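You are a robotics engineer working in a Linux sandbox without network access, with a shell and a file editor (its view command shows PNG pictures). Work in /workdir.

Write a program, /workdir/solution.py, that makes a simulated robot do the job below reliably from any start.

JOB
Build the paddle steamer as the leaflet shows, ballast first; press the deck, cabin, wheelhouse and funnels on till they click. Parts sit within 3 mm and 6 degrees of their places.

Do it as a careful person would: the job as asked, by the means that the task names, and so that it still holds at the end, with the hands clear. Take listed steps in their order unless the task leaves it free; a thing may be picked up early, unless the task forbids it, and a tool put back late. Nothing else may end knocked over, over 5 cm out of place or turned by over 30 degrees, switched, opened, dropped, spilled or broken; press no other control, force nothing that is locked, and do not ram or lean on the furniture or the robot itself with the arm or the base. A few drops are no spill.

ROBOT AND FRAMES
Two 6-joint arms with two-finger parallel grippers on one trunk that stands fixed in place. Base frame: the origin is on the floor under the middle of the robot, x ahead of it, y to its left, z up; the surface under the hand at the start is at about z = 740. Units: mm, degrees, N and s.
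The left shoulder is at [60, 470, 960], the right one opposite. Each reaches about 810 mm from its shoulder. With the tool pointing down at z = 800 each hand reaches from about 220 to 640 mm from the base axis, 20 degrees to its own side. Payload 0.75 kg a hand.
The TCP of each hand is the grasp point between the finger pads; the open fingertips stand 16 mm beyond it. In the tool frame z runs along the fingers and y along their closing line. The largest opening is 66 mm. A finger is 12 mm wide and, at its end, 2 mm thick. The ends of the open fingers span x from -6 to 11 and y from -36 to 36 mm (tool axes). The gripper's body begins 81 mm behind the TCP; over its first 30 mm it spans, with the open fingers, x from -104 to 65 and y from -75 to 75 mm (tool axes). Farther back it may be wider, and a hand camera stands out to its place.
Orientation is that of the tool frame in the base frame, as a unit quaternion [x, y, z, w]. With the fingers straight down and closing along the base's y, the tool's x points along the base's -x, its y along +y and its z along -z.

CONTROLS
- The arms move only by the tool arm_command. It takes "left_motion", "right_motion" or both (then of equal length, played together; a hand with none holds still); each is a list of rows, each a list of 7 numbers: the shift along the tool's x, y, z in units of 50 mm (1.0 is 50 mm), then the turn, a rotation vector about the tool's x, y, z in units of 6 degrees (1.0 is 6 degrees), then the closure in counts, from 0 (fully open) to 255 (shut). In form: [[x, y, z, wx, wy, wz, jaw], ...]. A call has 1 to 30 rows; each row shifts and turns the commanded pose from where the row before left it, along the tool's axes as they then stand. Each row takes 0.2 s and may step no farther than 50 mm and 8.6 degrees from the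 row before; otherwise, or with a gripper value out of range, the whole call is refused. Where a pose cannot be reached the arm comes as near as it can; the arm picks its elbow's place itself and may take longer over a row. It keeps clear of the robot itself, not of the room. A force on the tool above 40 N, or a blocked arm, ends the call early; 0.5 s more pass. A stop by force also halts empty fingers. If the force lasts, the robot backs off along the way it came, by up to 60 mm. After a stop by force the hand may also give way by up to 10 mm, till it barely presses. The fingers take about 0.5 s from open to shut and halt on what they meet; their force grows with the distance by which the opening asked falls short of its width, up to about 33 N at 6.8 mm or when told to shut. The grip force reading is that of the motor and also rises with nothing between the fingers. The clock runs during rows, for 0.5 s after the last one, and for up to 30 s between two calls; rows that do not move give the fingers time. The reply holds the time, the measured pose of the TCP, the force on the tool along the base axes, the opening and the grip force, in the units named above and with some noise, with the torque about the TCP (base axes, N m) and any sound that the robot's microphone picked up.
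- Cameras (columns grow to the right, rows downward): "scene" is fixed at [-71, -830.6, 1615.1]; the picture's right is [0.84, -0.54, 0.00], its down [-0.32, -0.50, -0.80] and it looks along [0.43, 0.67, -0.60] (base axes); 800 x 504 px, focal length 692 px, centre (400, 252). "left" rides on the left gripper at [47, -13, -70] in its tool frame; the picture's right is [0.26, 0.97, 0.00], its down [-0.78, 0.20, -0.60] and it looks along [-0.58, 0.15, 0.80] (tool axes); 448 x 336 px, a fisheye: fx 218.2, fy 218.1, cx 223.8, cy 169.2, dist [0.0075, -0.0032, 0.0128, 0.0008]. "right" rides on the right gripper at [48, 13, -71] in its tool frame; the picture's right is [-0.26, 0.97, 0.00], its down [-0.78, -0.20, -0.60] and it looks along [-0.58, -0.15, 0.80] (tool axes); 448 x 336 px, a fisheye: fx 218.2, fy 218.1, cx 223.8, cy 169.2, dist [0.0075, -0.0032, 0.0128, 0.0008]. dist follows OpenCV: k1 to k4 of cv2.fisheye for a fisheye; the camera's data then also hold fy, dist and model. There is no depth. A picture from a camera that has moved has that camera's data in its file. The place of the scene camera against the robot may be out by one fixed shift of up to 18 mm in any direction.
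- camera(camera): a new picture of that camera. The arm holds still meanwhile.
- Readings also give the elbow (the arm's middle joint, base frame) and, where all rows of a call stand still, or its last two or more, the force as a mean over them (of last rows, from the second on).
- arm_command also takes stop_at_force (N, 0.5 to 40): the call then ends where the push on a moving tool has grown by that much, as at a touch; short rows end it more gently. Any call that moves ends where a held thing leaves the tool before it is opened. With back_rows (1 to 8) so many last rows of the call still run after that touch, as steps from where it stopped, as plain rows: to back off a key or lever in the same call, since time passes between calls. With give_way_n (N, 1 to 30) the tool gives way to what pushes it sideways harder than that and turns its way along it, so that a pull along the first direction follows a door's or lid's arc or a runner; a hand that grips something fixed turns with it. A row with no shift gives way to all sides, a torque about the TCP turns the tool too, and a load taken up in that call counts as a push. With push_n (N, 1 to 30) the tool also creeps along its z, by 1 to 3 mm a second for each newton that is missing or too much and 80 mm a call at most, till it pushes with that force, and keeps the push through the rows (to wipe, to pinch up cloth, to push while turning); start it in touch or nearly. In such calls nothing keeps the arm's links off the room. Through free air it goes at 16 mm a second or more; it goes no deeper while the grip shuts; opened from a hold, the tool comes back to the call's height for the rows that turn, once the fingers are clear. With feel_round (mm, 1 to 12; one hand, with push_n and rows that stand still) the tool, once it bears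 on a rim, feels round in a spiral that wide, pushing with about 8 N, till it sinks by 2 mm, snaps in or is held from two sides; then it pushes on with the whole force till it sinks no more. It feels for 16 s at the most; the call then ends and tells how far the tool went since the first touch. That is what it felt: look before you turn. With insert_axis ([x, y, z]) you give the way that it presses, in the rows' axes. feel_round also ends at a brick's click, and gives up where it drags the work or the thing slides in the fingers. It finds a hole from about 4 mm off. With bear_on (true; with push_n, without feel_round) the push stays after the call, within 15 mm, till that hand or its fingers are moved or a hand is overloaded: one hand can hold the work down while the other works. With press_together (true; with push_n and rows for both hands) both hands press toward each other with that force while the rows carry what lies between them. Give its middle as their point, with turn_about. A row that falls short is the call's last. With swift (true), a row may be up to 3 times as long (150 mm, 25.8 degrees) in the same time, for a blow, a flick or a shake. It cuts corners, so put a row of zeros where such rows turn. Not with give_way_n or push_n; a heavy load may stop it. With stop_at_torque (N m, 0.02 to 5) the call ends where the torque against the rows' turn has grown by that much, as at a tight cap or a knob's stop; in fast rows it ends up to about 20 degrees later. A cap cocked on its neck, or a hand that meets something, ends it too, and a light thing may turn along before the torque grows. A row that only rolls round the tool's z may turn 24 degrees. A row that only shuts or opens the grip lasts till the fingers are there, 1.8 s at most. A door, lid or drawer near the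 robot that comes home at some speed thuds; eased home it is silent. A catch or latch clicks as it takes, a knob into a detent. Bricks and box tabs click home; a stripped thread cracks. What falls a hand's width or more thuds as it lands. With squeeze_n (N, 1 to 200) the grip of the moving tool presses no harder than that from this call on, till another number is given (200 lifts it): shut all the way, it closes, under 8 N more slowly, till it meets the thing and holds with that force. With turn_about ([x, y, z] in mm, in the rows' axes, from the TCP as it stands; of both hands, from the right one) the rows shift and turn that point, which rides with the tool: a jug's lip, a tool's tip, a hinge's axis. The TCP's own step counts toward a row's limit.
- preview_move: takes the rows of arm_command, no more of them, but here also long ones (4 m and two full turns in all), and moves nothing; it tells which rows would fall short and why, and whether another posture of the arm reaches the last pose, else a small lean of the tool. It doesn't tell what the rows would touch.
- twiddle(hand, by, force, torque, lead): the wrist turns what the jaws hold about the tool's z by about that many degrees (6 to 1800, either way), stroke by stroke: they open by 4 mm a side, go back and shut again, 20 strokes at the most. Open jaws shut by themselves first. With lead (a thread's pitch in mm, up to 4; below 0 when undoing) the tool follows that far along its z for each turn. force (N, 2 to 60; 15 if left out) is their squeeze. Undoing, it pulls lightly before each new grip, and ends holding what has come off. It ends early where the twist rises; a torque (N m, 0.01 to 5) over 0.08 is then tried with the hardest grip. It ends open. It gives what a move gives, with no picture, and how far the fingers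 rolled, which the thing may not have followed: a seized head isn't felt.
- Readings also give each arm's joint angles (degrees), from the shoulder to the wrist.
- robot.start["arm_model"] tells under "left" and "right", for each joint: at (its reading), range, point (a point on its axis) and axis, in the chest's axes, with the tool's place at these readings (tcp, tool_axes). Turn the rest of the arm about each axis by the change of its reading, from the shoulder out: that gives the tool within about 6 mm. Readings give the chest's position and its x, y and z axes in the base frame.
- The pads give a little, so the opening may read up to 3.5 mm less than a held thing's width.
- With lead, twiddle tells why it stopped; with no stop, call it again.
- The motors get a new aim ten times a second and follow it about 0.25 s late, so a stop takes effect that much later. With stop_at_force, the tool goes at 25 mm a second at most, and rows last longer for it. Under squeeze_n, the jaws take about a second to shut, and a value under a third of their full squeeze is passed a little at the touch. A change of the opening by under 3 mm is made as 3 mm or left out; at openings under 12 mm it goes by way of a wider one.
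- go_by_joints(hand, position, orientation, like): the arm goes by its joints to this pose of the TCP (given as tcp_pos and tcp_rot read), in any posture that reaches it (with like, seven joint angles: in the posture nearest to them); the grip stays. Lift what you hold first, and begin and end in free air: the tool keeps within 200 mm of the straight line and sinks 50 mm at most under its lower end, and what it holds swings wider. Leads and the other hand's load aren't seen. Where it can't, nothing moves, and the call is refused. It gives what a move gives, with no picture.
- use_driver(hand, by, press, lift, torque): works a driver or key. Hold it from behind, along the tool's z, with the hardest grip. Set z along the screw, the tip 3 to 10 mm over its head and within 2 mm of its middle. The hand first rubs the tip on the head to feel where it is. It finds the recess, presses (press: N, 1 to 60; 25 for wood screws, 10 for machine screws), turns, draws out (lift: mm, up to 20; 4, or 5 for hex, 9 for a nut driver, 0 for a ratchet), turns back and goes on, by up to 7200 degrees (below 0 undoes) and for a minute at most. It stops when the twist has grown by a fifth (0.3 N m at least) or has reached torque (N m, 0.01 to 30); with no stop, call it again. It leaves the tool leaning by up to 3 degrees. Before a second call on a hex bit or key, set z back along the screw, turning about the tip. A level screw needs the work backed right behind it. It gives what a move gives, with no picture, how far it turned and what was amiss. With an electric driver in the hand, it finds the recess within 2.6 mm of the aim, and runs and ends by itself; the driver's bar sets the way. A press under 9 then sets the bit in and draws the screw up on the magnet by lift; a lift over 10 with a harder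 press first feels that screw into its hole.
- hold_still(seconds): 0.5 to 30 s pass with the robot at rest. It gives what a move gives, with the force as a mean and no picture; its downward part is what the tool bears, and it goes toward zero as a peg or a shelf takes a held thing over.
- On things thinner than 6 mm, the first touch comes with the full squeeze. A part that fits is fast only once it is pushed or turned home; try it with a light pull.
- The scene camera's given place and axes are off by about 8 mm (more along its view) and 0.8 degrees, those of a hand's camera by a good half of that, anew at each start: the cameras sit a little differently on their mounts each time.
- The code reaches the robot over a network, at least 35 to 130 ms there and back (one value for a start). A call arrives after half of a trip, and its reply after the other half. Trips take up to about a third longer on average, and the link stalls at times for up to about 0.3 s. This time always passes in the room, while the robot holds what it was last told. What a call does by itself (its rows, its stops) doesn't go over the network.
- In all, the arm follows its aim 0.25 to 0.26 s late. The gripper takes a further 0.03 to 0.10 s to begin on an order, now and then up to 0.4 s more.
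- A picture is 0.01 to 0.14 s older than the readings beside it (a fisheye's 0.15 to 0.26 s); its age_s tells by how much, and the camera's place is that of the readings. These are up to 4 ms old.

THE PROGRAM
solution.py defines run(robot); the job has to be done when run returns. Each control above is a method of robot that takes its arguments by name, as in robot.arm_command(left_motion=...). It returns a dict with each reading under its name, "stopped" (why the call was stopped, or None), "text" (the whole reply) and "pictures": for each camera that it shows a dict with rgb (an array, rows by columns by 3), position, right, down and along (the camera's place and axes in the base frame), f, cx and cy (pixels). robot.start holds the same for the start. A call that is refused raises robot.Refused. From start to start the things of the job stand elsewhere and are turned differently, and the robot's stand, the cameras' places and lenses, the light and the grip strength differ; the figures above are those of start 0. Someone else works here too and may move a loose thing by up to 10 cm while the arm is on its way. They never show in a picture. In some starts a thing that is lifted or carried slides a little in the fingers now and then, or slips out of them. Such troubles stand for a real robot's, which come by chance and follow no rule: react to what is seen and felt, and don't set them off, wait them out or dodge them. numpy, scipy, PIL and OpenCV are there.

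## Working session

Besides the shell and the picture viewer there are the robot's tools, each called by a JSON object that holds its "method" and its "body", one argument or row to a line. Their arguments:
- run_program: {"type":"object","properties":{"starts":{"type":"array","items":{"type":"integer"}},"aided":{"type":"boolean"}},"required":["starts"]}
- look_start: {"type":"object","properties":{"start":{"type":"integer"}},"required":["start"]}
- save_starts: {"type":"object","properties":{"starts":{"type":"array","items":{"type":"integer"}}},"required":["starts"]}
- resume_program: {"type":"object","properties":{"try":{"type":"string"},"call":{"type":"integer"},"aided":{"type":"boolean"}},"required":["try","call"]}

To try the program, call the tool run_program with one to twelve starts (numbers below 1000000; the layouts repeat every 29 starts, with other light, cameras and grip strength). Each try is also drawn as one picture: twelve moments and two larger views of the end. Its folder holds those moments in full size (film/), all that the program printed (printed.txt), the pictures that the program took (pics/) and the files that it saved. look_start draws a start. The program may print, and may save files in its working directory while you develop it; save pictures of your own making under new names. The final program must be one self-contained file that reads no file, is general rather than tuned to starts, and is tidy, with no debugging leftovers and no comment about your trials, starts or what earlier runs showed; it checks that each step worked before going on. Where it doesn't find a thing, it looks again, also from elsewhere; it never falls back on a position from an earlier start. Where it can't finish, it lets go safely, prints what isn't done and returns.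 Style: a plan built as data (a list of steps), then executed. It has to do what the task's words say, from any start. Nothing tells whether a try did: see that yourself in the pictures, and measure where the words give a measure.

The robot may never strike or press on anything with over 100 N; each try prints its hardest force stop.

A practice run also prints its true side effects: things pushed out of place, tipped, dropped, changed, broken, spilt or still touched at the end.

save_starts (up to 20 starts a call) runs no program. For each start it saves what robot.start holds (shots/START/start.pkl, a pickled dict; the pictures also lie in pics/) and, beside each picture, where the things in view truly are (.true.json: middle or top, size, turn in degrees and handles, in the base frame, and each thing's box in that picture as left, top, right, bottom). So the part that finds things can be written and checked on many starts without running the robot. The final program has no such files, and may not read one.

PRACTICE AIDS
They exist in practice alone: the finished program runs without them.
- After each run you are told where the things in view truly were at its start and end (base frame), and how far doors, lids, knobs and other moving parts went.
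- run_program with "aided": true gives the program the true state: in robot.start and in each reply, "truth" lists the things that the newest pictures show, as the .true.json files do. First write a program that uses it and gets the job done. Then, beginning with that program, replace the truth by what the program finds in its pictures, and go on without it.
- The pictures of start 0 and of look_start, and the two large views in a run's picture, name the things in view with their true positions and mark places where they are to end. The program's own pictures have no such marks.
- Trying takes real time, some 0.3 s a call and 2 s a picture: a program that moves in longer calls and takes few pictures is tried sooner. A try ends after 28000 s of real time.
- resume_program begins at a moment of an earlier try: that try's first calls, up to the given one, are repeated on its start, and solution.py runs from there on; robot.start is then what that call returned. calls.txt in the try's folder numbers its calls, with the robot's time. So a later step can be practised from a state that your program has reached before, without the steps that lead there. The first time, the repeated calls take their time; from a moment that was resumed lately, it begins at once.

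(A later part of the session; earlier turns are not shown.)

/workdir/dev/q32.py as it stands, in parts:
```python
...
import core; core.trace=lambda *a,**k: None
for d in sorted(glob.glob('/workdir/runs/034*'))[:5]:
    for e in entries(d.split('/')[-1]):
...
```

View /workdir/v/m.png

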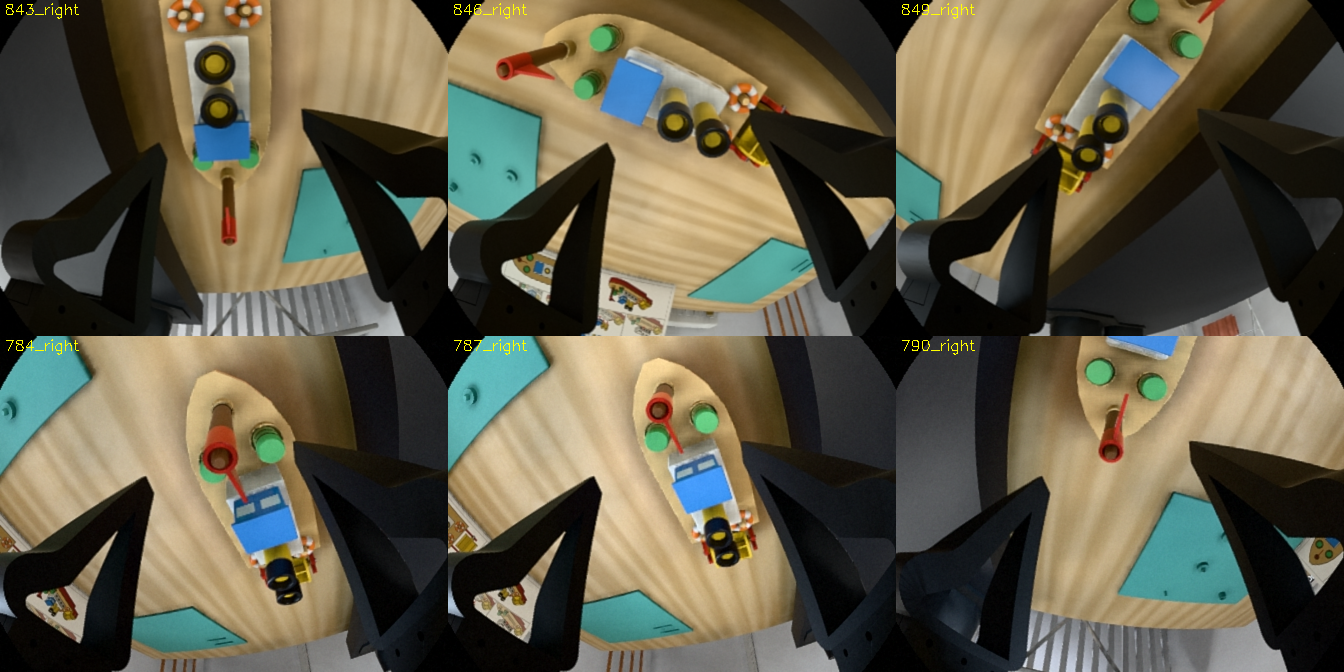

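{"method": "run_program", "body": {
  "starts": [207,213,214,215,216,217,218,219,220,221]
}}

```text
start 207: the program ran to its end; ended at 1509 s after 747 calls; force stops 0; side effects: none; picture: runs/036_start207/film.png
truly, at the start (base frame, mm): toy steamer hull middle [482.0, 13.0, 760.0], turned -48.0 degrees; ballast block middle [540.0, 338.0, 758.0], turned -81.0 degrees; ballast block middle [540.0, 286.0, 758.0], turned 3.0 degrees; paddle wheel middle [530.0, 434.0, 774.0], turned -81.0 degrees; funnel top middle [580.0, -195.0, 755.0], turned -90.0 degrees; toy lifebuoy middle [500.0, -195.0, 760.0], turned -90.0 degrees; toy barrel middle [491.0, -424.0, 754.0], turned 88.0 degrees; funnel top middle [580.0, -275.0, 755.0], turned -90.0 degrees; toy lifebuoy middle [500.0, -275.0, 760.0], turned -90.0 degrees; toy barrel middle [241.0, -314.0, 754.0], turned 51.0 degrees; toy mast middle [610.0, -360.0, 796.0], turned -90.0 degrees; toy pennant middle [433.0, -338.0, 759.0], turned -169.0 degrees; steamer deck middle [744.0, 393.0, 761.0], turned -81.0 degrees; steamer cabin middle [631.0, 433.0, 770.0], turned -81.0 degrees; wheelhouse middle [614.0, 270.0, 763.0], turned -53.0 degrees; steamer funnel middle [572.0, -238.0, 758.0], turned -69.0 degrees
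truly, at the end (base frame, mm): toy steamer hull middle [278.0, -9.0, 760.0], turned -90.0 degrees; paddle wheel middle [278.0, 108.0, 770.0], turned -90.0 degrees; funnel top middle [278.0, 22.0, 852.0], turned -46.0 degrees; toy lifebuoy middle [254.0, 55.0, 783.0], turned 151.0 degrees; toy barrel middle [256.0, -77.0, 792.0], turned 88.0 degrees; funnel top middle [277.0, -6.0, 852.0], turned -18.0 degrees; toy lifebuoy middle [301.0, 56.0, 783.0], turned 15.0 degrees; toy barrel middle [299.0, -77.0, 792.0], turned -70.0 degrees; toy mast middle [277.0, -111.0, 826.0], turned -166.0 degrees; toy pennant middle [277.0, -99.0, 859.0], turned -90.0 degrees; steamer deck middle [277.0, -33.0, 781.0], turned -90.0 degrees; steamer cabin middle [278.0, -9.0, 800.0], turned -90.0 degrees; wheelhouse middle [278.0, -37.0, 823.0], turned -90.0 degrees; steamer funnel middle [277.0, 22.0, 831.0], turned 76.0 degrees; steamer funnel middle [278.0, -5.0, 831.0], turned 92.0 degrees; small toy parts board middle [543.0, -279.0, 751.0], turned -90.0 degrees
fore ballast: the ballast is not where it was
fore funnel top: the fingers missed the funnel top
The paddle steamer is built.

start 213: the program ran to its end; ended at 1350 s after 680 calls; force stops 0; side effects: none; picture: runs/036_start213/film.png
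truly, at the start (base frame, mm): toy steamer hull middle [476.0, 96.0, 760.0], turned -168.0 degrees; ballast block middle [529.0, 337.0, 758.0], turned -91.0 degrees; ballast block middle [528.0, 267.0, 758.0], turned -91.0 degrees; paddle wheel middle [535.0, 434.0, 774.0], turned -91.0 degrees; funnel top middle [611.0, -195.0, 755.0], turned 105.0 degrees; toy lifebuoy middle [500.0, -195.0, 760.0], turned -90.0 degrees; toy barrel middle [457.0, -215.0, 762.0], turned 55.0 degrees; funnel top middle [575.0, -238.0, 755.0], turned -5.0 degrees; toy lifebuoy middle [500.0, -275.0, 760.0], turned -90.0 degrees; toy barrel middle [466.0, -409.0, 762.0], turned -54.0 degrees; toy mast middle [610.0, -360.0, 796.0], turned -90.0 degrees; toy pennant middle [393.0, -324.0, 759.0], turned -25.0 degrees; steamer deck middle [739.0, 358.0, 761.0], turned -91.0 degrees; steamer cabin middle [473.0, 508.0, 766.0], turned -169.0 degrees; wheelhouse middle [603.0, 271.0, 763.0], turned 119.0 degrees; steamer funnel middle [679.0, -208.0, 758.0], turned 72.0 degrees
truly, at the end (base frame, mm): toy steamer hull middle [266.0, -14.0, 760.0], turned -90.0 degrees; paddle wheel middle [266.0, 103.0, 770.0], turned -90.0 degrees; toy lifebuoy middle [241.0, 50.0, 783.0], turned 106.0 degrees; toy barrel middle [244.0, -82.0, 792.0], turned 10.0 degrees; toy lifebuoy middle [290.0, 51.0, 783.0], turned 165.0 degrees; toy barrel middle [288.0, -82.0, 792.0], turned -145.0 degrees; toy mast middle [266.0, -116.0, 826.0], turned -165.0 degrees; toy pennant middle [266.0, -104.0, 859.0], turned -90.0 degrees; steamer deck middle [266.0, -38.0, 781.0], turned -90.0 degrees; steamer cabin middle [266.0, -14.0, 800.0], turned -90.0 degrees; wheelhouse middle [266.0, -42.0, 823.0],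 turned 90.0 degrees; steamer funnel middle [266.0, 17.0, 831.0], turned 14.0 degrees; steamer funnel middle [266.0, -10.0, 831.0], turned -42.0 degrees; small toy parts board middle [539.0, -280.0, 751.0], turned -90.0 degrees; large toy parts board middle [639.0, 361.0, 746.0], turned -91.0 degrees
The paddle steamer is built.

start 214: the program ran to its end; ended at 1298 s after 670 calls; force stops 0; side effects: none; picture: runs/036_start214/film.png
truly, at the start (base frame, mm): toy steamer hull middle [507.0, -98.0, 760.0], turned -158.0 degrees; ballast block middle [548.0, 250.0, 758.0], turned -78.0 degrees; ballast block middle [551.0, 175.0, 758.0], turned -104.0 degrees; paddle wheel middle [532.0, 345.0, 774.0], turned -78.0 degrees; funnel top middle [669.0, -329.0, 755.0], turned 91.0 degrees; toy lifebuoy middle [500.0, -295.0, 760.0], turned -90.0 degrees; toy barrel middle [345.0, -329.0, 754.0], turned 14.0 degrees; funnel top middle [609.0, -336.0, 755.0], turned 47.0 degrees; toy lifebuoy middle [500.0, -375.0, 760.0], turned -90.0 degrees; toy barrel middle [458.0, -460.0, 762.0], turned -47.0 degrees; toy mast middle [610.0, -460.0, 796.0], turned -90.0 degrees; toy pennant middle [392.0, -461.0, 759.0], turned -153.0 degrees; steamer deck middle [748.0, 317.0, 761.0], turned -78.0 degrees; steamer cabin middle [633.0, 350.0, 770.0], turned -78.0 degrees; wheelhouse middle [661.0, 223.0, 763.0], turned -78.0 degrees; steamer funnel middle [561.0, -327.0, 758.0], turned 112.0 degrees
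truly, at the end (base frame, mm): toy steamer hull middle [280.0, -21.0, 760.0], turned -91.0 degrees; paddle wheel middle [284.0, 95.0, 770.0], turned 89.0 degrees; funnel top middle [282.0, 10.0, 852.0], turned -165.0 degrees; toy lifebuoy middle [258.0, 43.0, 783.0], turned 149.0 degrees; toy barrel middle [302.0, -89.0, 792.0], turned -46.0 degrees; funnel top middle [280.0, -17.0, 852.0], turned 152.0 degrees; toy lifebuoy middle [306.0, 43.0, 783.0], turned 74.0 degrees; toy barrel middle [258.0, -88.0, 792.0], turned -93.0 degrees; toy mast middle [278.0, -123.0, 826.0], turned -152.0 degrees; toy pennant middle [279.0, -111.0, 859.0], turned -91.0 degrees; steamer deck middle [280.0, -45.0, 781.0], turned -91.0 degrees; steamer cabin middle [280.0, -21.0, 800.0], turned -91.0 degrees; wheelhouse middle [280.0, -49.0, 823.0], turned -91.0 degrees; steamer funnel middle [281.0, 10.0, 831.0], turned -51.0 degrees; steamer funnel middle [280.0, -17.0, 831.0], turned -14.0 degrees; small toy parts board middle [539.0, -380.0, 751.0], turned -90.0 degrees
The paddle steamer is built.

start 215: the program ran to its end; ended at 1479 s after 757 calls; force stops 0; side effects: none; picture: runs/036_start215/film.png
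truly, at the start (base frame, mm): toy steamer hull middle [456.0, -116.0, 760.0], turned -28.0 degrees; ballast block middle [494.0, 423.0, 750.0], turned 156.0 degrees; ballast block middle [510.0, 170.0, 758.0], turned -90.0 degrees; paddle wheel middle [515.0, 336.0, 774.0], turned -90.0 degrees; funnel top middle [635.0, -341.0, 755.0], turned 97.0 degrees; toy lifebuoy middle [500.0, -295.0, 760.0], turned -90.0 degrees; toy barrel middle [455.0, -318.0, 762.0], turned 24.0 degrees; funnel top middle [617.0, -297.0, 755.0], turned -108.0 degrees; toy lifebuoy middle [500.0, -375.0, 760.0], turned -90.0 degrees; toy barrel middle [392.0, -401.0, 762.0], turned -38.0 degrees; toy mast middle [610.0, -460.0, 796.0], turned -90.0 degrees; toy pennant middle [366.0, -481.0, 744.0], turned -104.0 degrees; steamer deck middle [720.0, 263.0, 761.0], turned -90.0 degrees; steamer cabin middle [615.0, 320.0, 770.0], turned -90.0 degrees; wheelhouse middle [615.0, 190.0, 763.0], turned -90.0 degrees; steamer funnel middle [660.0, -295.0, 771.0], turned -90.0 degrees
truly, at the end (base frame, mm): toy steamer hull middle [278.0, -17.0, 760.0], turned -91.0 degrees; paddle wheel middle [280.0, 100.0, 770.0], turned -91.0 degrees; funnel top middle [278.0, -13.0, 852.0], turned 37.0 degrees; toy lifebuoy middle [304.0, 47.0, 783.0], turned 90.0 degrees; toy barrel middle [299.0, -85.0, 792.0], turned 129.0 degrees; funnel top middle [279.0, 15.0, 852.0], turned -48.0 degrees; toy lifebuoy middle [255.0, 48.0, 783.0], turned 75.0 degrees; toy barrel middle [256.0, -84.0, 792.0], turned -54.0 degrees; toy mast middle [277.0, -119.0, 826.0], turned 154.0 degrees; toy pennant middle [277.0, -107.0, 859.0], turned -91.0 degrees; steamer deck middle [278.0, -41.0, 781.0], turned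 -91.0 degrees; steamer cabin middle [278.0, -17.0, 800.0], turned -91.0 degrees; wheelhouse middle [278.0, -45.0, 823.0], turned -91.0 degrees; steamer funnel middle [278.0, -13.0, 831.0], turned 0.0 degrees; steamer funnel middle [279.0, 14.0, 831.0], turned 12.0 degrees; small toy parts board middle [540.0, -380.0, 751.0], turned -90.0 degrees
The paddle steamer is built.

start 216: the program ran to its end; ended at 1570 s after 805 calls; force stops 0; side effects: none; picture: runs/036_start216/film.png
truly, at the start (base frame, mm): toy steamer hull middle [533.0, 25.0, 760.0], turned 140.0 degrees; ballast block middle [564.0, 289.0, 758.0], turned -162.0 degrees; ballast block middle [502.0, 231.0, 750.0], turned -48.0 degrees; paddle wheel middle [547.0, 443.0, 774.0], turned -84.0 degrees; funnel top middle [565.0, -217.0, 755.0], turned -117.0 degrees; toy lifebuoy middle [500.0, -195.0, 760.0], turned -90.0 degrees; toy barrel middle [505.0, -431.0, 754.0], turned -98.0 degrees; funnel top middle [580.0, -275.0, 755.0], turned -90.0 degrees; toy lifebuoy middle [500.0, -275.0, 760.0], turned -90.0 degrees; toy barrel middle [437.0, -318.0, 762.0], turned 150.0 degrees; toy mast middle [610.0, -360.0, 796.0], turned -90.0 degrees; toy pennant middle [387.0, -389.0, 759.0], turned -66.0 degrees; steamer deck middle [758.0, 390.0, 761.0], turned -84.0 degrees; steamer cabin middle [648.0, 436.0, 770.0], turned -84.0 degrees; wheelhouse middle [647.0, 271.0, 763.0], turned -110.0 degrees; steamer funnel middle [669.0, -231.0, 758.0], turned -132.0 degrees
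truly, at the end (base frame, mm): toy steamer hull middle [282.0, -18.0, 760.0], turned -89.0 degrees; paddle wheel middle [282.0, 99.0, 770.0], turned 91.0 degrees; funnel top middle [282.0, 14.0, 852.0], turned -26.0 degrees; toy lifebuoy middle [306.0, 47.0, 783.0], turned -89.0 degrees; toy barrel middle [305.0, -86.0, 792.0], turned 140.0 degrees; funnel top middle [282.0, -13.0, 852.0], turned -77.0 degrees; toy lifebuoy middle [258.0, 46.0, 783.0], turned 163.0 degrees; toy barrel middle [261.0, -86.0, 792.0], turned 164.0 degrees; toy mast middle [283.0, -120.0, 826.0], turned -32.0 degrees; toy pennant middle [283.0, -108.0, 859.0], turned -90.0 degrees; steamer deck middle [282.0, -42.0, 781.0], turned -90.0 degrees; steamer cabin middle [282.0, -18.0, 800.0], turned -90.0 degrees; wheelhouse middle [282.0, -46.0, 823.0], turned -90.0 degrees; steamer funnel middle [282.0, 13.0, 831.0], turned -104.0 degrees; steamer funnel middle [282.0, -14.0, 831.0], turned -167.0 degrees; small toy parts board middle [540.0, -280.0, 751.0], turned -90.0 degrees
paddle wheel: the left arm fell short: stopped in row 6 (left hand): the held thing left the tool; the c
aft funnel top: the funnel top is not where it was
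The paddle steamer is built.

start 217: the program ran to its end; ended at 1501 s after 761 calls; force stops 0; side effects: none; picture: runs/036_start217/film.png
truly, at the start (base frame, mm): toy steamer hull middle [534.0, 1.0, 760.0], turned 2.0 degrees; ballast block middle [634.0, 287.0, 758.0], turned -18.0 degrees; ballast block middle [572.0, 288.0, 758.0], turned 74.0 degrees; paddle wheel middle [525.0, 448.0, 774.0], turned -93.0 degrees; funnel top middle [580.0, -195.0, 755.0], turned -90.0 degrees; toy lifebuoy middle [500.0, -195.0, 760.0], turned -90.0 degrees; toy barrel middle [442.0, -229.0, 762.0], turned -54.0 degrees; funnel top middle [580.0, -275.0, 755.0], turned -90.0 degrees; toy lifebuoy middle [500.0, -275.0, 760.0], turned -90.0 degrees; toy barrel middle [360.0, -320.0, 750.0], turned -92.0 degrees; toy mast middle [610.0, -360.0, 796.0], turned -90.0 degrees; toy pennant middle [444.0, -296.0, 759.0], turned 40.0 degrees; steamer deck middle [727.0, 365.0, 761.0], turned -93.0 degrees; steamer cabin middle [624.0, 427.0, 770.0], turned -93.0 degrees; wheelhouse middle [510.0, 236.0, 760.0], turned -1.0 degrees; steamer funnel middle [625.0, -206.0, 758.0], turned 85.0 degrees
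truly, at the end (base frame, mm): toy steamer hull middle [280.0, -16.0, 760.0], turned -89.0 degrees; paddle wheel middle [276.0, 100.0, 770.0], turned -89.0 degrees; funnel top middle [280.0, 15.0, 852.0], turned -41.0 degrees; toy lifebuoy middle [303.0, 48.0, 783.0], turned 91.0 degrees; toy barrel middle [303.0, -84.0, 792.0], turned 97.0 degrees; funnel top middle [280.0, -12.0, 852.0], turned -31.0 degrees; toy lifebuoy middle [255.0, 47.0, 783.0], turned -162.0 degrees; toy barrel middle [259.0, -84.0, 792.0], turned -171.0 degrees; toy mast middle [282.0, -118.0, 826.0], turned -107.0 degrees; toy pennant middle [281.0, -107.0, 859.0], turned -89.0 degrees; steamer deck middle [280.0, -40.0, 781.0], turned -89.0 degrees; steamer cabin middle [280.0, -16.0, 800.0], turned -89.0 degrees; wheelhouse middle [280.0, -44.0, 823.0], turned -89.0 degrees; steamer funnel middle [279.0, -12.0, 831.0], turned 3.0 degrees; steamer funnel middle [279.0, 15.0, 831.0], turned 129.0 degrees; small toy parts board middle [540.0, -280.0, 751.0], turned -90.0 degrees
The paddle steamer is built.

start 218: the program ran to its end; ended at 1611 s after 821 calls; force stops 0; side effects: none; picture: runs/036_start218/film.png
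truly, at the start (base frame, mm): toy steamer hull middle [520.0, -12.0, 760.0], turned -19.0 degrees; ballast block middle [598.0, 198.0, 758.0], turned -157.0 degrees; ballast block middle [493.0, 132.0, 755.0], turned 48.0 degrees; paddle wheel middle [500.0, 337.0, 774.0], turned -73.0 degrees; funnel top middle [580.0, -295.0, 755.0], turned -90.0 degrees; toy lifebuoy middle [500.0, -295.0, 760.0], turned -90.0 degrees; toy barrel middle [417.0, -357.0, 762.0], turned -116.0 degrees; funnel top middle [561.0, -333.0, 755.0], turned -138.0 degrees; toy lifebuoy middle [500.0, -375.0, 760.0], turned -90.0 degrees; toy barrel middle [337.0, -522.0, 754.0], turned -47.0 degrees; toy mast middle [610.0, -460.0, 796.0], turned -90.0 degrees; toy pennant middle [311.0, -337.0, 751.0], turned 144.0 degrees; steamer deck middle [717.0, 328.0, 761.0], turned -73.0 degrees; steamer cabin middle [600.0, 351.0, 770.0], turned -73.0 degrees; wheelhouse middle [639.0, 227.0, 763.0], turned -73.0 degrees; steamer funnel middle [632.0, -297.0, 758.0], turned 122.0 degrees
truly, at the end (base frame, mm): toy steamer hull middle [284.0, -17.0, 760.0], turned -91.0 degrees; paddle wheel middle [286.0, 100.0, 770.0], turned 89.0 degrees; funnel top middle [285.0, -12.0, 852.0], turned -77.0 degrees; toy lifebuoy middle [262.0, 49.0, 783.0], turned 149.0 degrees; toy barrel middle [262.0, -84.0, 792.0], turned -88.0 degrees; funnel top middle [285.0, 14.0, 852.0], turned 42.0 degrees; toy lifebuoy middle [309.0, 48.0, 783.0], turned -31.0 degrees; toy barrel middle [306.0, -85.0, 792.0], turned 57.0 degrees; toy mast middle [283.0, -119.0, 826.0], turned -16.0 degrees; toy pennant middle [283.0, -107.0, 859.0], turned -91.0 degrees; steamer deck middle [284.0, -41.0, 781.0], turned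 -91.0 degrees; steamer cabin middle [284.0, -17.0, 800.0], turned -91.0 degrees; wheelhouse middle [284.0, -45.0, 823.0], turned -91.0 degrees; steamer funnel middle [285.0, 14.0, 831.0], turned 16.0 degrees; steamer funnel middle [284.0, -13.0, 831.0], turned 60.0 degrees; small toy parts board middle [540.0, -380.0, 751.0], turned -90.0 degrees
The paddle steamer is built.

start 219: the program ran to its end; ended at 1513 s after 774 calls; force stops 0; side effects: none; picture: runs/036_start219/film.png
truly, at the start (base frame, mm): toy steamer hull middle [470.0, -73.0, 760.0], turned 104.0 degrees; ballast block middle [521.0, 113.0, 750.0], turned -151.0 degrees; ballast block middle [555.0, 172.0, 758.0], turned -2.0 degrees; paddle wheel middle [527.0, 341.0, 774.0], turned -91.0 degrees; funnel top middle [573.0, -328.0, 755.0], turned -9.0 degrees; toy lifebuoy middle [500.0, -295.0, 760.0], turned -90.0 degrees; toy barrel middle [400.0, -335.0, 762.0], turned -111.0 degrees; funnel top middle [515.0, -241.0, 752.0], turned -66.0 degrees; toy lifebuoy middle [500.0, -375.0, 760.0], turned -90.0 degrees; toy barrel middle [412.0, -428.0, 762.0], turned -39.0 degrees; toy mast middle [610.0, -460.0, 796.0], turned -90.0 degrees; toy pennant middle [206.0, -289.0, 751.0], turned 13.0 degrees; steamer deck middle [730.0, 262.0, 761.0], turned -91.0 degrees; steamer cabin middle [627.0, 322.0, 770.0], turned -91.0 degrees; wheelhouse middle [638.0, 159.0, 763.0], turned 103.0 degrees; steamer funnel middle [615.0, -297.0, 758.0], turned -166.0 degrees
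truly, at the end (base frame, mm): toy steamer hull middle [280.0, -14.0, 760.0], turned -91.0 degrees; paddle wheel middle [284.0, 102.0, 770.0], turned -91.0 degrees; toy lifebuoy middle [306.0, 48.0, 783.0], turned 89.0 degrees; toy barrel middle [301.0, -82.0, 792.0], turned -53.0 degrees; toy lifebuoy middle [258.0, 51.0, 783.0], turned 149.0 degrees; toy barrel middle [257.0, -81.0, 792.0], turned -41.0 degrees; toy mast middle [278.0, -116.0, 826.0], turned -29.0 degrees; toy pennant middle [278.0, -105.0, 859.0], turned -91.0 degrees; steamer deck middle [280.0, -38.0, 781.0], turned -91.0 degrees; steamer cabin middle [280.0, -14.0, 800.0], turned -91.0 degrees; wheelhouse middle [280.0, -42.0, 823.0], turned -91.0 degrees; steamer funnel middle [280.0, -10.0, 831.0], turned -44.0 degrees; steamer funnel middle [281.0, 17.0, 831.0], turned 179.0 degrees; small toy parts board middle [540.0, -380.0, 751.0], turned -90.0 degrees; large toy parts board middle [630.0, 267.0, 746.0], turned -91.0 degrees
deck: the left arm fell short: stopped in row 28 (left hand): the held thing left the tool; the 
The paddle steamer is built.

start 220: the program ran to its end; ended at 1625 s after 835 calls; force stops 0; side effects: none; picture: runs/036_start220/film.png
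truly, at the start (base frame, mm): toy steamer hull middle [473.0, 66.0, 760.0], turned 90.0 degrees; ballast block middle [456.0, 497.0, 750.0], turned 51.0 degrees; ballast block middle [530.0, 274.0, 758.0], turned -90.0 degrees; paddle wheel middle [534.0, 440.0, 774.0], turned -90.0 degrees; funnel top middle [551.0, -195.0, 755.0], turned 111.0 degrees; toy lifebuoy middle [500.0, -195.0, 760.0], turned -90.0 degrees; toy barrel middle [267.0, -204.0, 754.0], turned -120.0 degrees; funnel top middle [517.0, -237.0, 755.0], turned -179.0 degrees; toy lifebuoy middle [500.0, -275.0, 760.0], turned -90.0 degrees; toy barrel middle [502.0, -378.0, 762.0], turned 106.0 degrees; toy mast middle [610.0, -360.0, 796.0], turned -90.0 degrees; toy pennant middle [370.0, -387.0, 751.0], turned -104.0 degrees; steamer deck middle [740.0, 368.0, 761.0], turned -90.0 degrees; steamer cabin middle [635.0, 424.0, 770.0], turned -90.0 degrees; wheelhouse middle [597.0, 276.0, 763.0], turned -149.0 degrees; steamer funnel middle [673.0, -224.0, 758.0], turned -114.0 degrees
truly, at the end (base frame, mm): toy steamer hull middle [273.0, -19.0, 760.0], turned -89.0 degrees; paddle wheel middle [269.0, 97.0, 770.0], turned -89.0 degrees; funnel top middle [272.0, -14.0, 852.0], turned -143.0 degrees; toy lifebuoy middle [295.0, 45.0, 783.0], turned 92.0 degrees; toy barrel middle [252.0, -87.0, 792.0], turned -46.0 degrees; funnel top middle [272.0, 12.0, 852.0], turned -149.0 degrees; toy lifebuoy middle [248.0, 45.0, 783.0], turned -178.0 degrees; toy barrel middle [296.0, -86.0, 792.0], turned 151.0 degrees; toy mast middle [274.0, -121.0, 826.0], turned -45.0 degrees; toy pennant middle [274.0, -109.0, 859.0], turned -89.0 degrees; steamer deck middle [273.0, -43.0, 781.0],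 turned -89.0 degrees; steamer cabin middle [273.0, -19.0, 800.0], turned -89.0 degrees; wheelhouse middle [273.0, -47.0, 823.0], turned 91.0 degrees; steamer funnel middle [273.0, -15.0, 831.0], turned -76.0 degrees; steamer funnel middle [272.0, 12.0, 831.0], turned 1.0 degrees; small toy parts board middle [540.0, -280.0, 751.0], turned -90.0 degrees
fore ballast: the ballast is not where it was
aft ballast: the left arm fell short: stopped in row 10 (left hand): the held thing left the tool; the 
aft ballast: the ballast is not where it was
aft ballast: the left arm fell short: stopped in row 4 (left hand): the held thing left the tool; the c
aft ballast: the ballast has slid in the fingers
deck: the left arm fell short: stopped in row 5 (left hand): the held thing left the tool; the c
deck: the deck has slid in the fingers
fore funnel: the right arm fell short: stopped in row 7 (right hand): the held thing left the tool; the
wheelhouse: the wheelhouse has slid in the fingers
The paddle steamer is built.

start 221: the program ran to its end; ended at 1394 s after 735 calls; force stops 0; side effects: none; picture: runs/036_start221/film.png
truly, at the start (base frame, mm): toy steamer hull middle [484.0, 31.0, 760.0], turned -8.0 degrees; ballast block middle [504.0, 369.0, 758.0], turned -86.0 degrees; ballast block middle [518.0, 288.0, 758.0], turned 64.0 degrees; paddle wheel middle [503.0, 465.0, 774.0], turned -86.0 degrees; funnel top middle [655.0, -238.0, 755.0], turned -172.0 degrees; toy lifebuoy middle [500.0, -195.0, 760.0], turned -90.0 degrees; toy barrel middle [487.0, -365.0, 762.0], turned -70.0 degrees; funnel top middle [598.0, -229.0, 755.0], turned 122.0 degrees; toy lifebuoy middle [500.0, -275.0, 760.0], turned -90.0 degrees; toy barrel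 middle [446.0, -256.0, 762.0], turned 167.0 degrees; toy mast middle [610.0, -360.0, 796.0], turned -90.0 degrees; toy pennant middle [427.0, -387.0, 759.0], turned -52.0 degrees; steamer deck middle [712.0, 406.0, 761.0], turned -86.0 degrees; steamer cabin middle [604.0, 456.0, 770.0], turned -86.0 degrees; wheelhouse middle [584.0, 309.0, 763.0], turned 173.0 degrees; steamer funnel middle [544.0, -196.0, 758.0], turned -99.0 degrees
truly, at the end (base frame, mm): toy steamer hull middle [277.0, -17.0, 760.0], turned -90.0 degrees; paddle wheel middle [279.0, 100.0, 770.0], turned 90.0 degrees; toy lifebuoy middle [255.0, 48.0, 783.0], turned 76.0 degrees; toy barrel middle [256.0, -84.0, 792.0], turned -79.0 degrees; toy lifebuoy middle [302.0, 48.0, 783.0], turned 83.0 degrees; toy barrel middle [300.0, -84.0, 792.0], turned -118.0 degrees; steamer deck middle [277.0, -41.0, 781.0], turned -90.0 degrees; steamer cabin middle [277.0, -17.0, 800.0], turned -90.0 degrees; wheelhouse middle [277.0, -45.0, 823.0], turned -90.0 degrees; steamer funnel middle [278.0, 14.0, 831.0], turned -165.0 degrees; steamer funnel middle [278.0, -13.0, 831.0], turned -49.0 degrees; small toy parts board middle [541.0, -277.0, 751.0], turned -90.0 degrees; large toy parts board middle [612.0, 401.0, 746.0], turned -86.0 degrees
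aft ballast: the ballast is not where it was
deck: the left arm fell short: stopped in row 5 (left hand): the held thing left the tool; the c
deck: the deck is not where it was
starboard barrel: the boat is not where it was
The paddle steamer is built.
```

```bash
cd /workdir; cat > dev/fin.py <<'E'
"""fin.py GLOB n: the last n pictures of each run, as one sheet"""
import sys,glob,cv2,numpy as np
n=int(sys.argv[2]); ims=[]
for d in sorted(sum((glob.glob('/workdir/runs/'+g) for g in sys.argv[1].split(',')),[])):
    fs=sorted(glob.glob(d+'/pics/*t.png'),key=lambda f:int(f.split('/')[-1].split('_')[0]))[-n:]
    for f in fs:
        im=cv2.imread(f); cv2.putText(im,d.split('/')[-1]+' '+f.split('/')[-1][:-4],(4,14),0,.5,(0,255,255),1); ims.append(im)
c=int(sys.argv[3]) if len(sys.argv)>3 else n
while len(ims)%c: ims.append(ims[0]*0)
cv2.imwrite('/workdir/v/m.png',np.vstack([np.hstack(ims[i:i+c]) for i in range(0,len(ims),c)]))
E
python dev/fin.py 036_start213,036_start219,036_start221 3; cmp <(python - <<'E'
import glob
src='\n\n'.join(open(f).read().strip('\n')+'\n' for f in sorted(glob.glob('/workdir/src/[a-z]_*.py')))
print(''.join(l for l in src.splitlines(True) if not l.rstrip().endswith('# DEV')),end='')
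E
) solution.py && echo same; cp -r src src_036; cp solution.py dev/solution_final_036.py
```

```text
same
```

View /workdir/v/m.png

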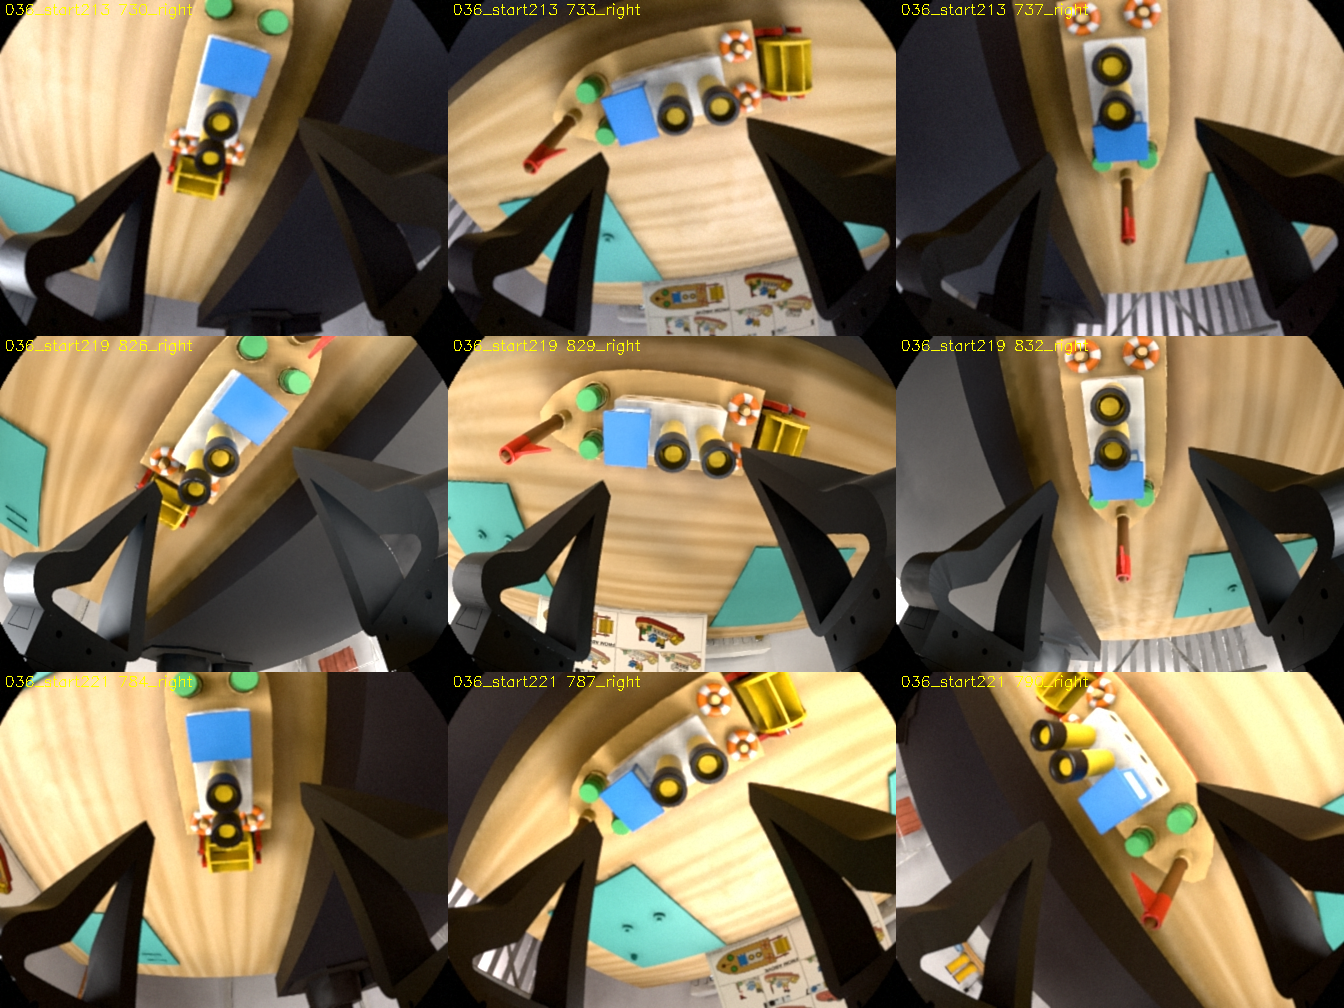

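```bash
cd /workdir; cat > dev/bal.py <<'E'
"""bal.py GLOB: the last picture of each run that shows much of the open hull"""
import sys,glob,cv2,numpy as np
ims=[]
for d in sorted(glob.glob('/workdir/runs/'+sys.argv[1])):
    fs=sorted(glob.glob(d+'/pics/*t.png'),key=lambda f:int(f.split('/')[-1].split('_')[0])); R=[]
    for f in fs:
        h=cv2.cvtColor(cv2.imread(f),cv2.COLOR_BGR2HSV); m=((h[...,0]<6)|(h[...,0]>172))&(h[...,1]>130)&(h[...,2]>50); R.append(m)
    n=np.array([m.sum() for m in R]); i=np.flatnonzero(n>float(sys.argv[2]) if len(sys.argv)>2 else n>5000)[-1]
    y,x=np.argwhere(R[i]).mean(0); im=cv2.getRectSubPix(cv2.imread(fs[i]),(300,270),(float(x),float(y)))
    cv2.putText(im,d.split('/')[-1][4:]+' '+fs[i].split('/')[-1][:-4],(4,14),0,.5,(0,255,255),1); ims.append(im)
while len(ims)%5: ims.append(ims[0]*0)
cv2.imwrite('/workdir/v/m.png',np.vstack([np.hstack(ims[i:i+5]) for i in range(0,len(ims),5)]))
E
python dev/bal.py '036*'
```

```text
(no output)
```

View /workdir/v/m.png

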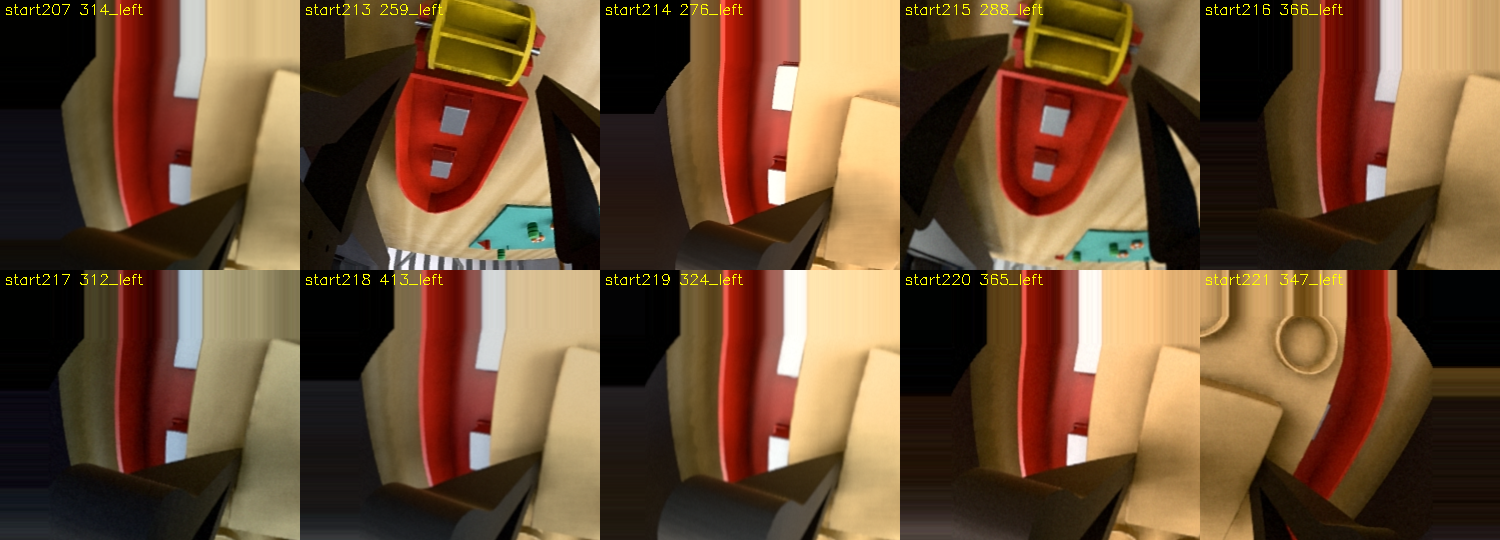

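```bash
cd /workdir; cat > dev/bal.py <<'E'
"""bal.py GLOB: the picture of each run that shows the open hull with the wheel on"""
import sys,glob,cv2,numpy as np
ims=[]
for d in sorted(glob.glob('/workdir/runs/'+sys.argv[1])):
    fs=sorted(glob.glob(d+'/pics/*t.png'),key=lambda f:int(f.split('/')[-1].split('_')[0])); R=[]; Yl=[]
    for f in fs:
        h=cv2.cvtColor(cv2.imread(f),cv2.COLOR_BGR2HSV); R.append(((h[...,0]<7)|(h[...,0]>170))&(h[...,1]>130)&(h[...,2]>30))
        Yl.append(((abs(h[...,0].astype(int)-28)<7)&(h[...,1]>190)&(h[...,2]>50)).sum())
    n=np.array([m.sum() for m in R]); i=np.flatnonzero((n>3000)&(np.array(Yl)>3000))[-1]
    im=cv2.imread(fs[i])[20:320,74:374]; im=(255*(im/255)**.8).astype('u1')
    cv2.putText(im,d.split('/')[-1][4:]+' '+fs[i].split('/')[-1][:-4],(4,290),0,.5,(0,255,255),1); ims.append(im)
while len(ims)%5: ims.append(ims[0]*0)
cv2.imwrite('/workdir/v/m.png',np.vstack([np.hstack(ims[i:i+5]) for i in range(0,len(ims),5)]))
E
python dev/bal.py '036*'
```

```text
(no output)
```

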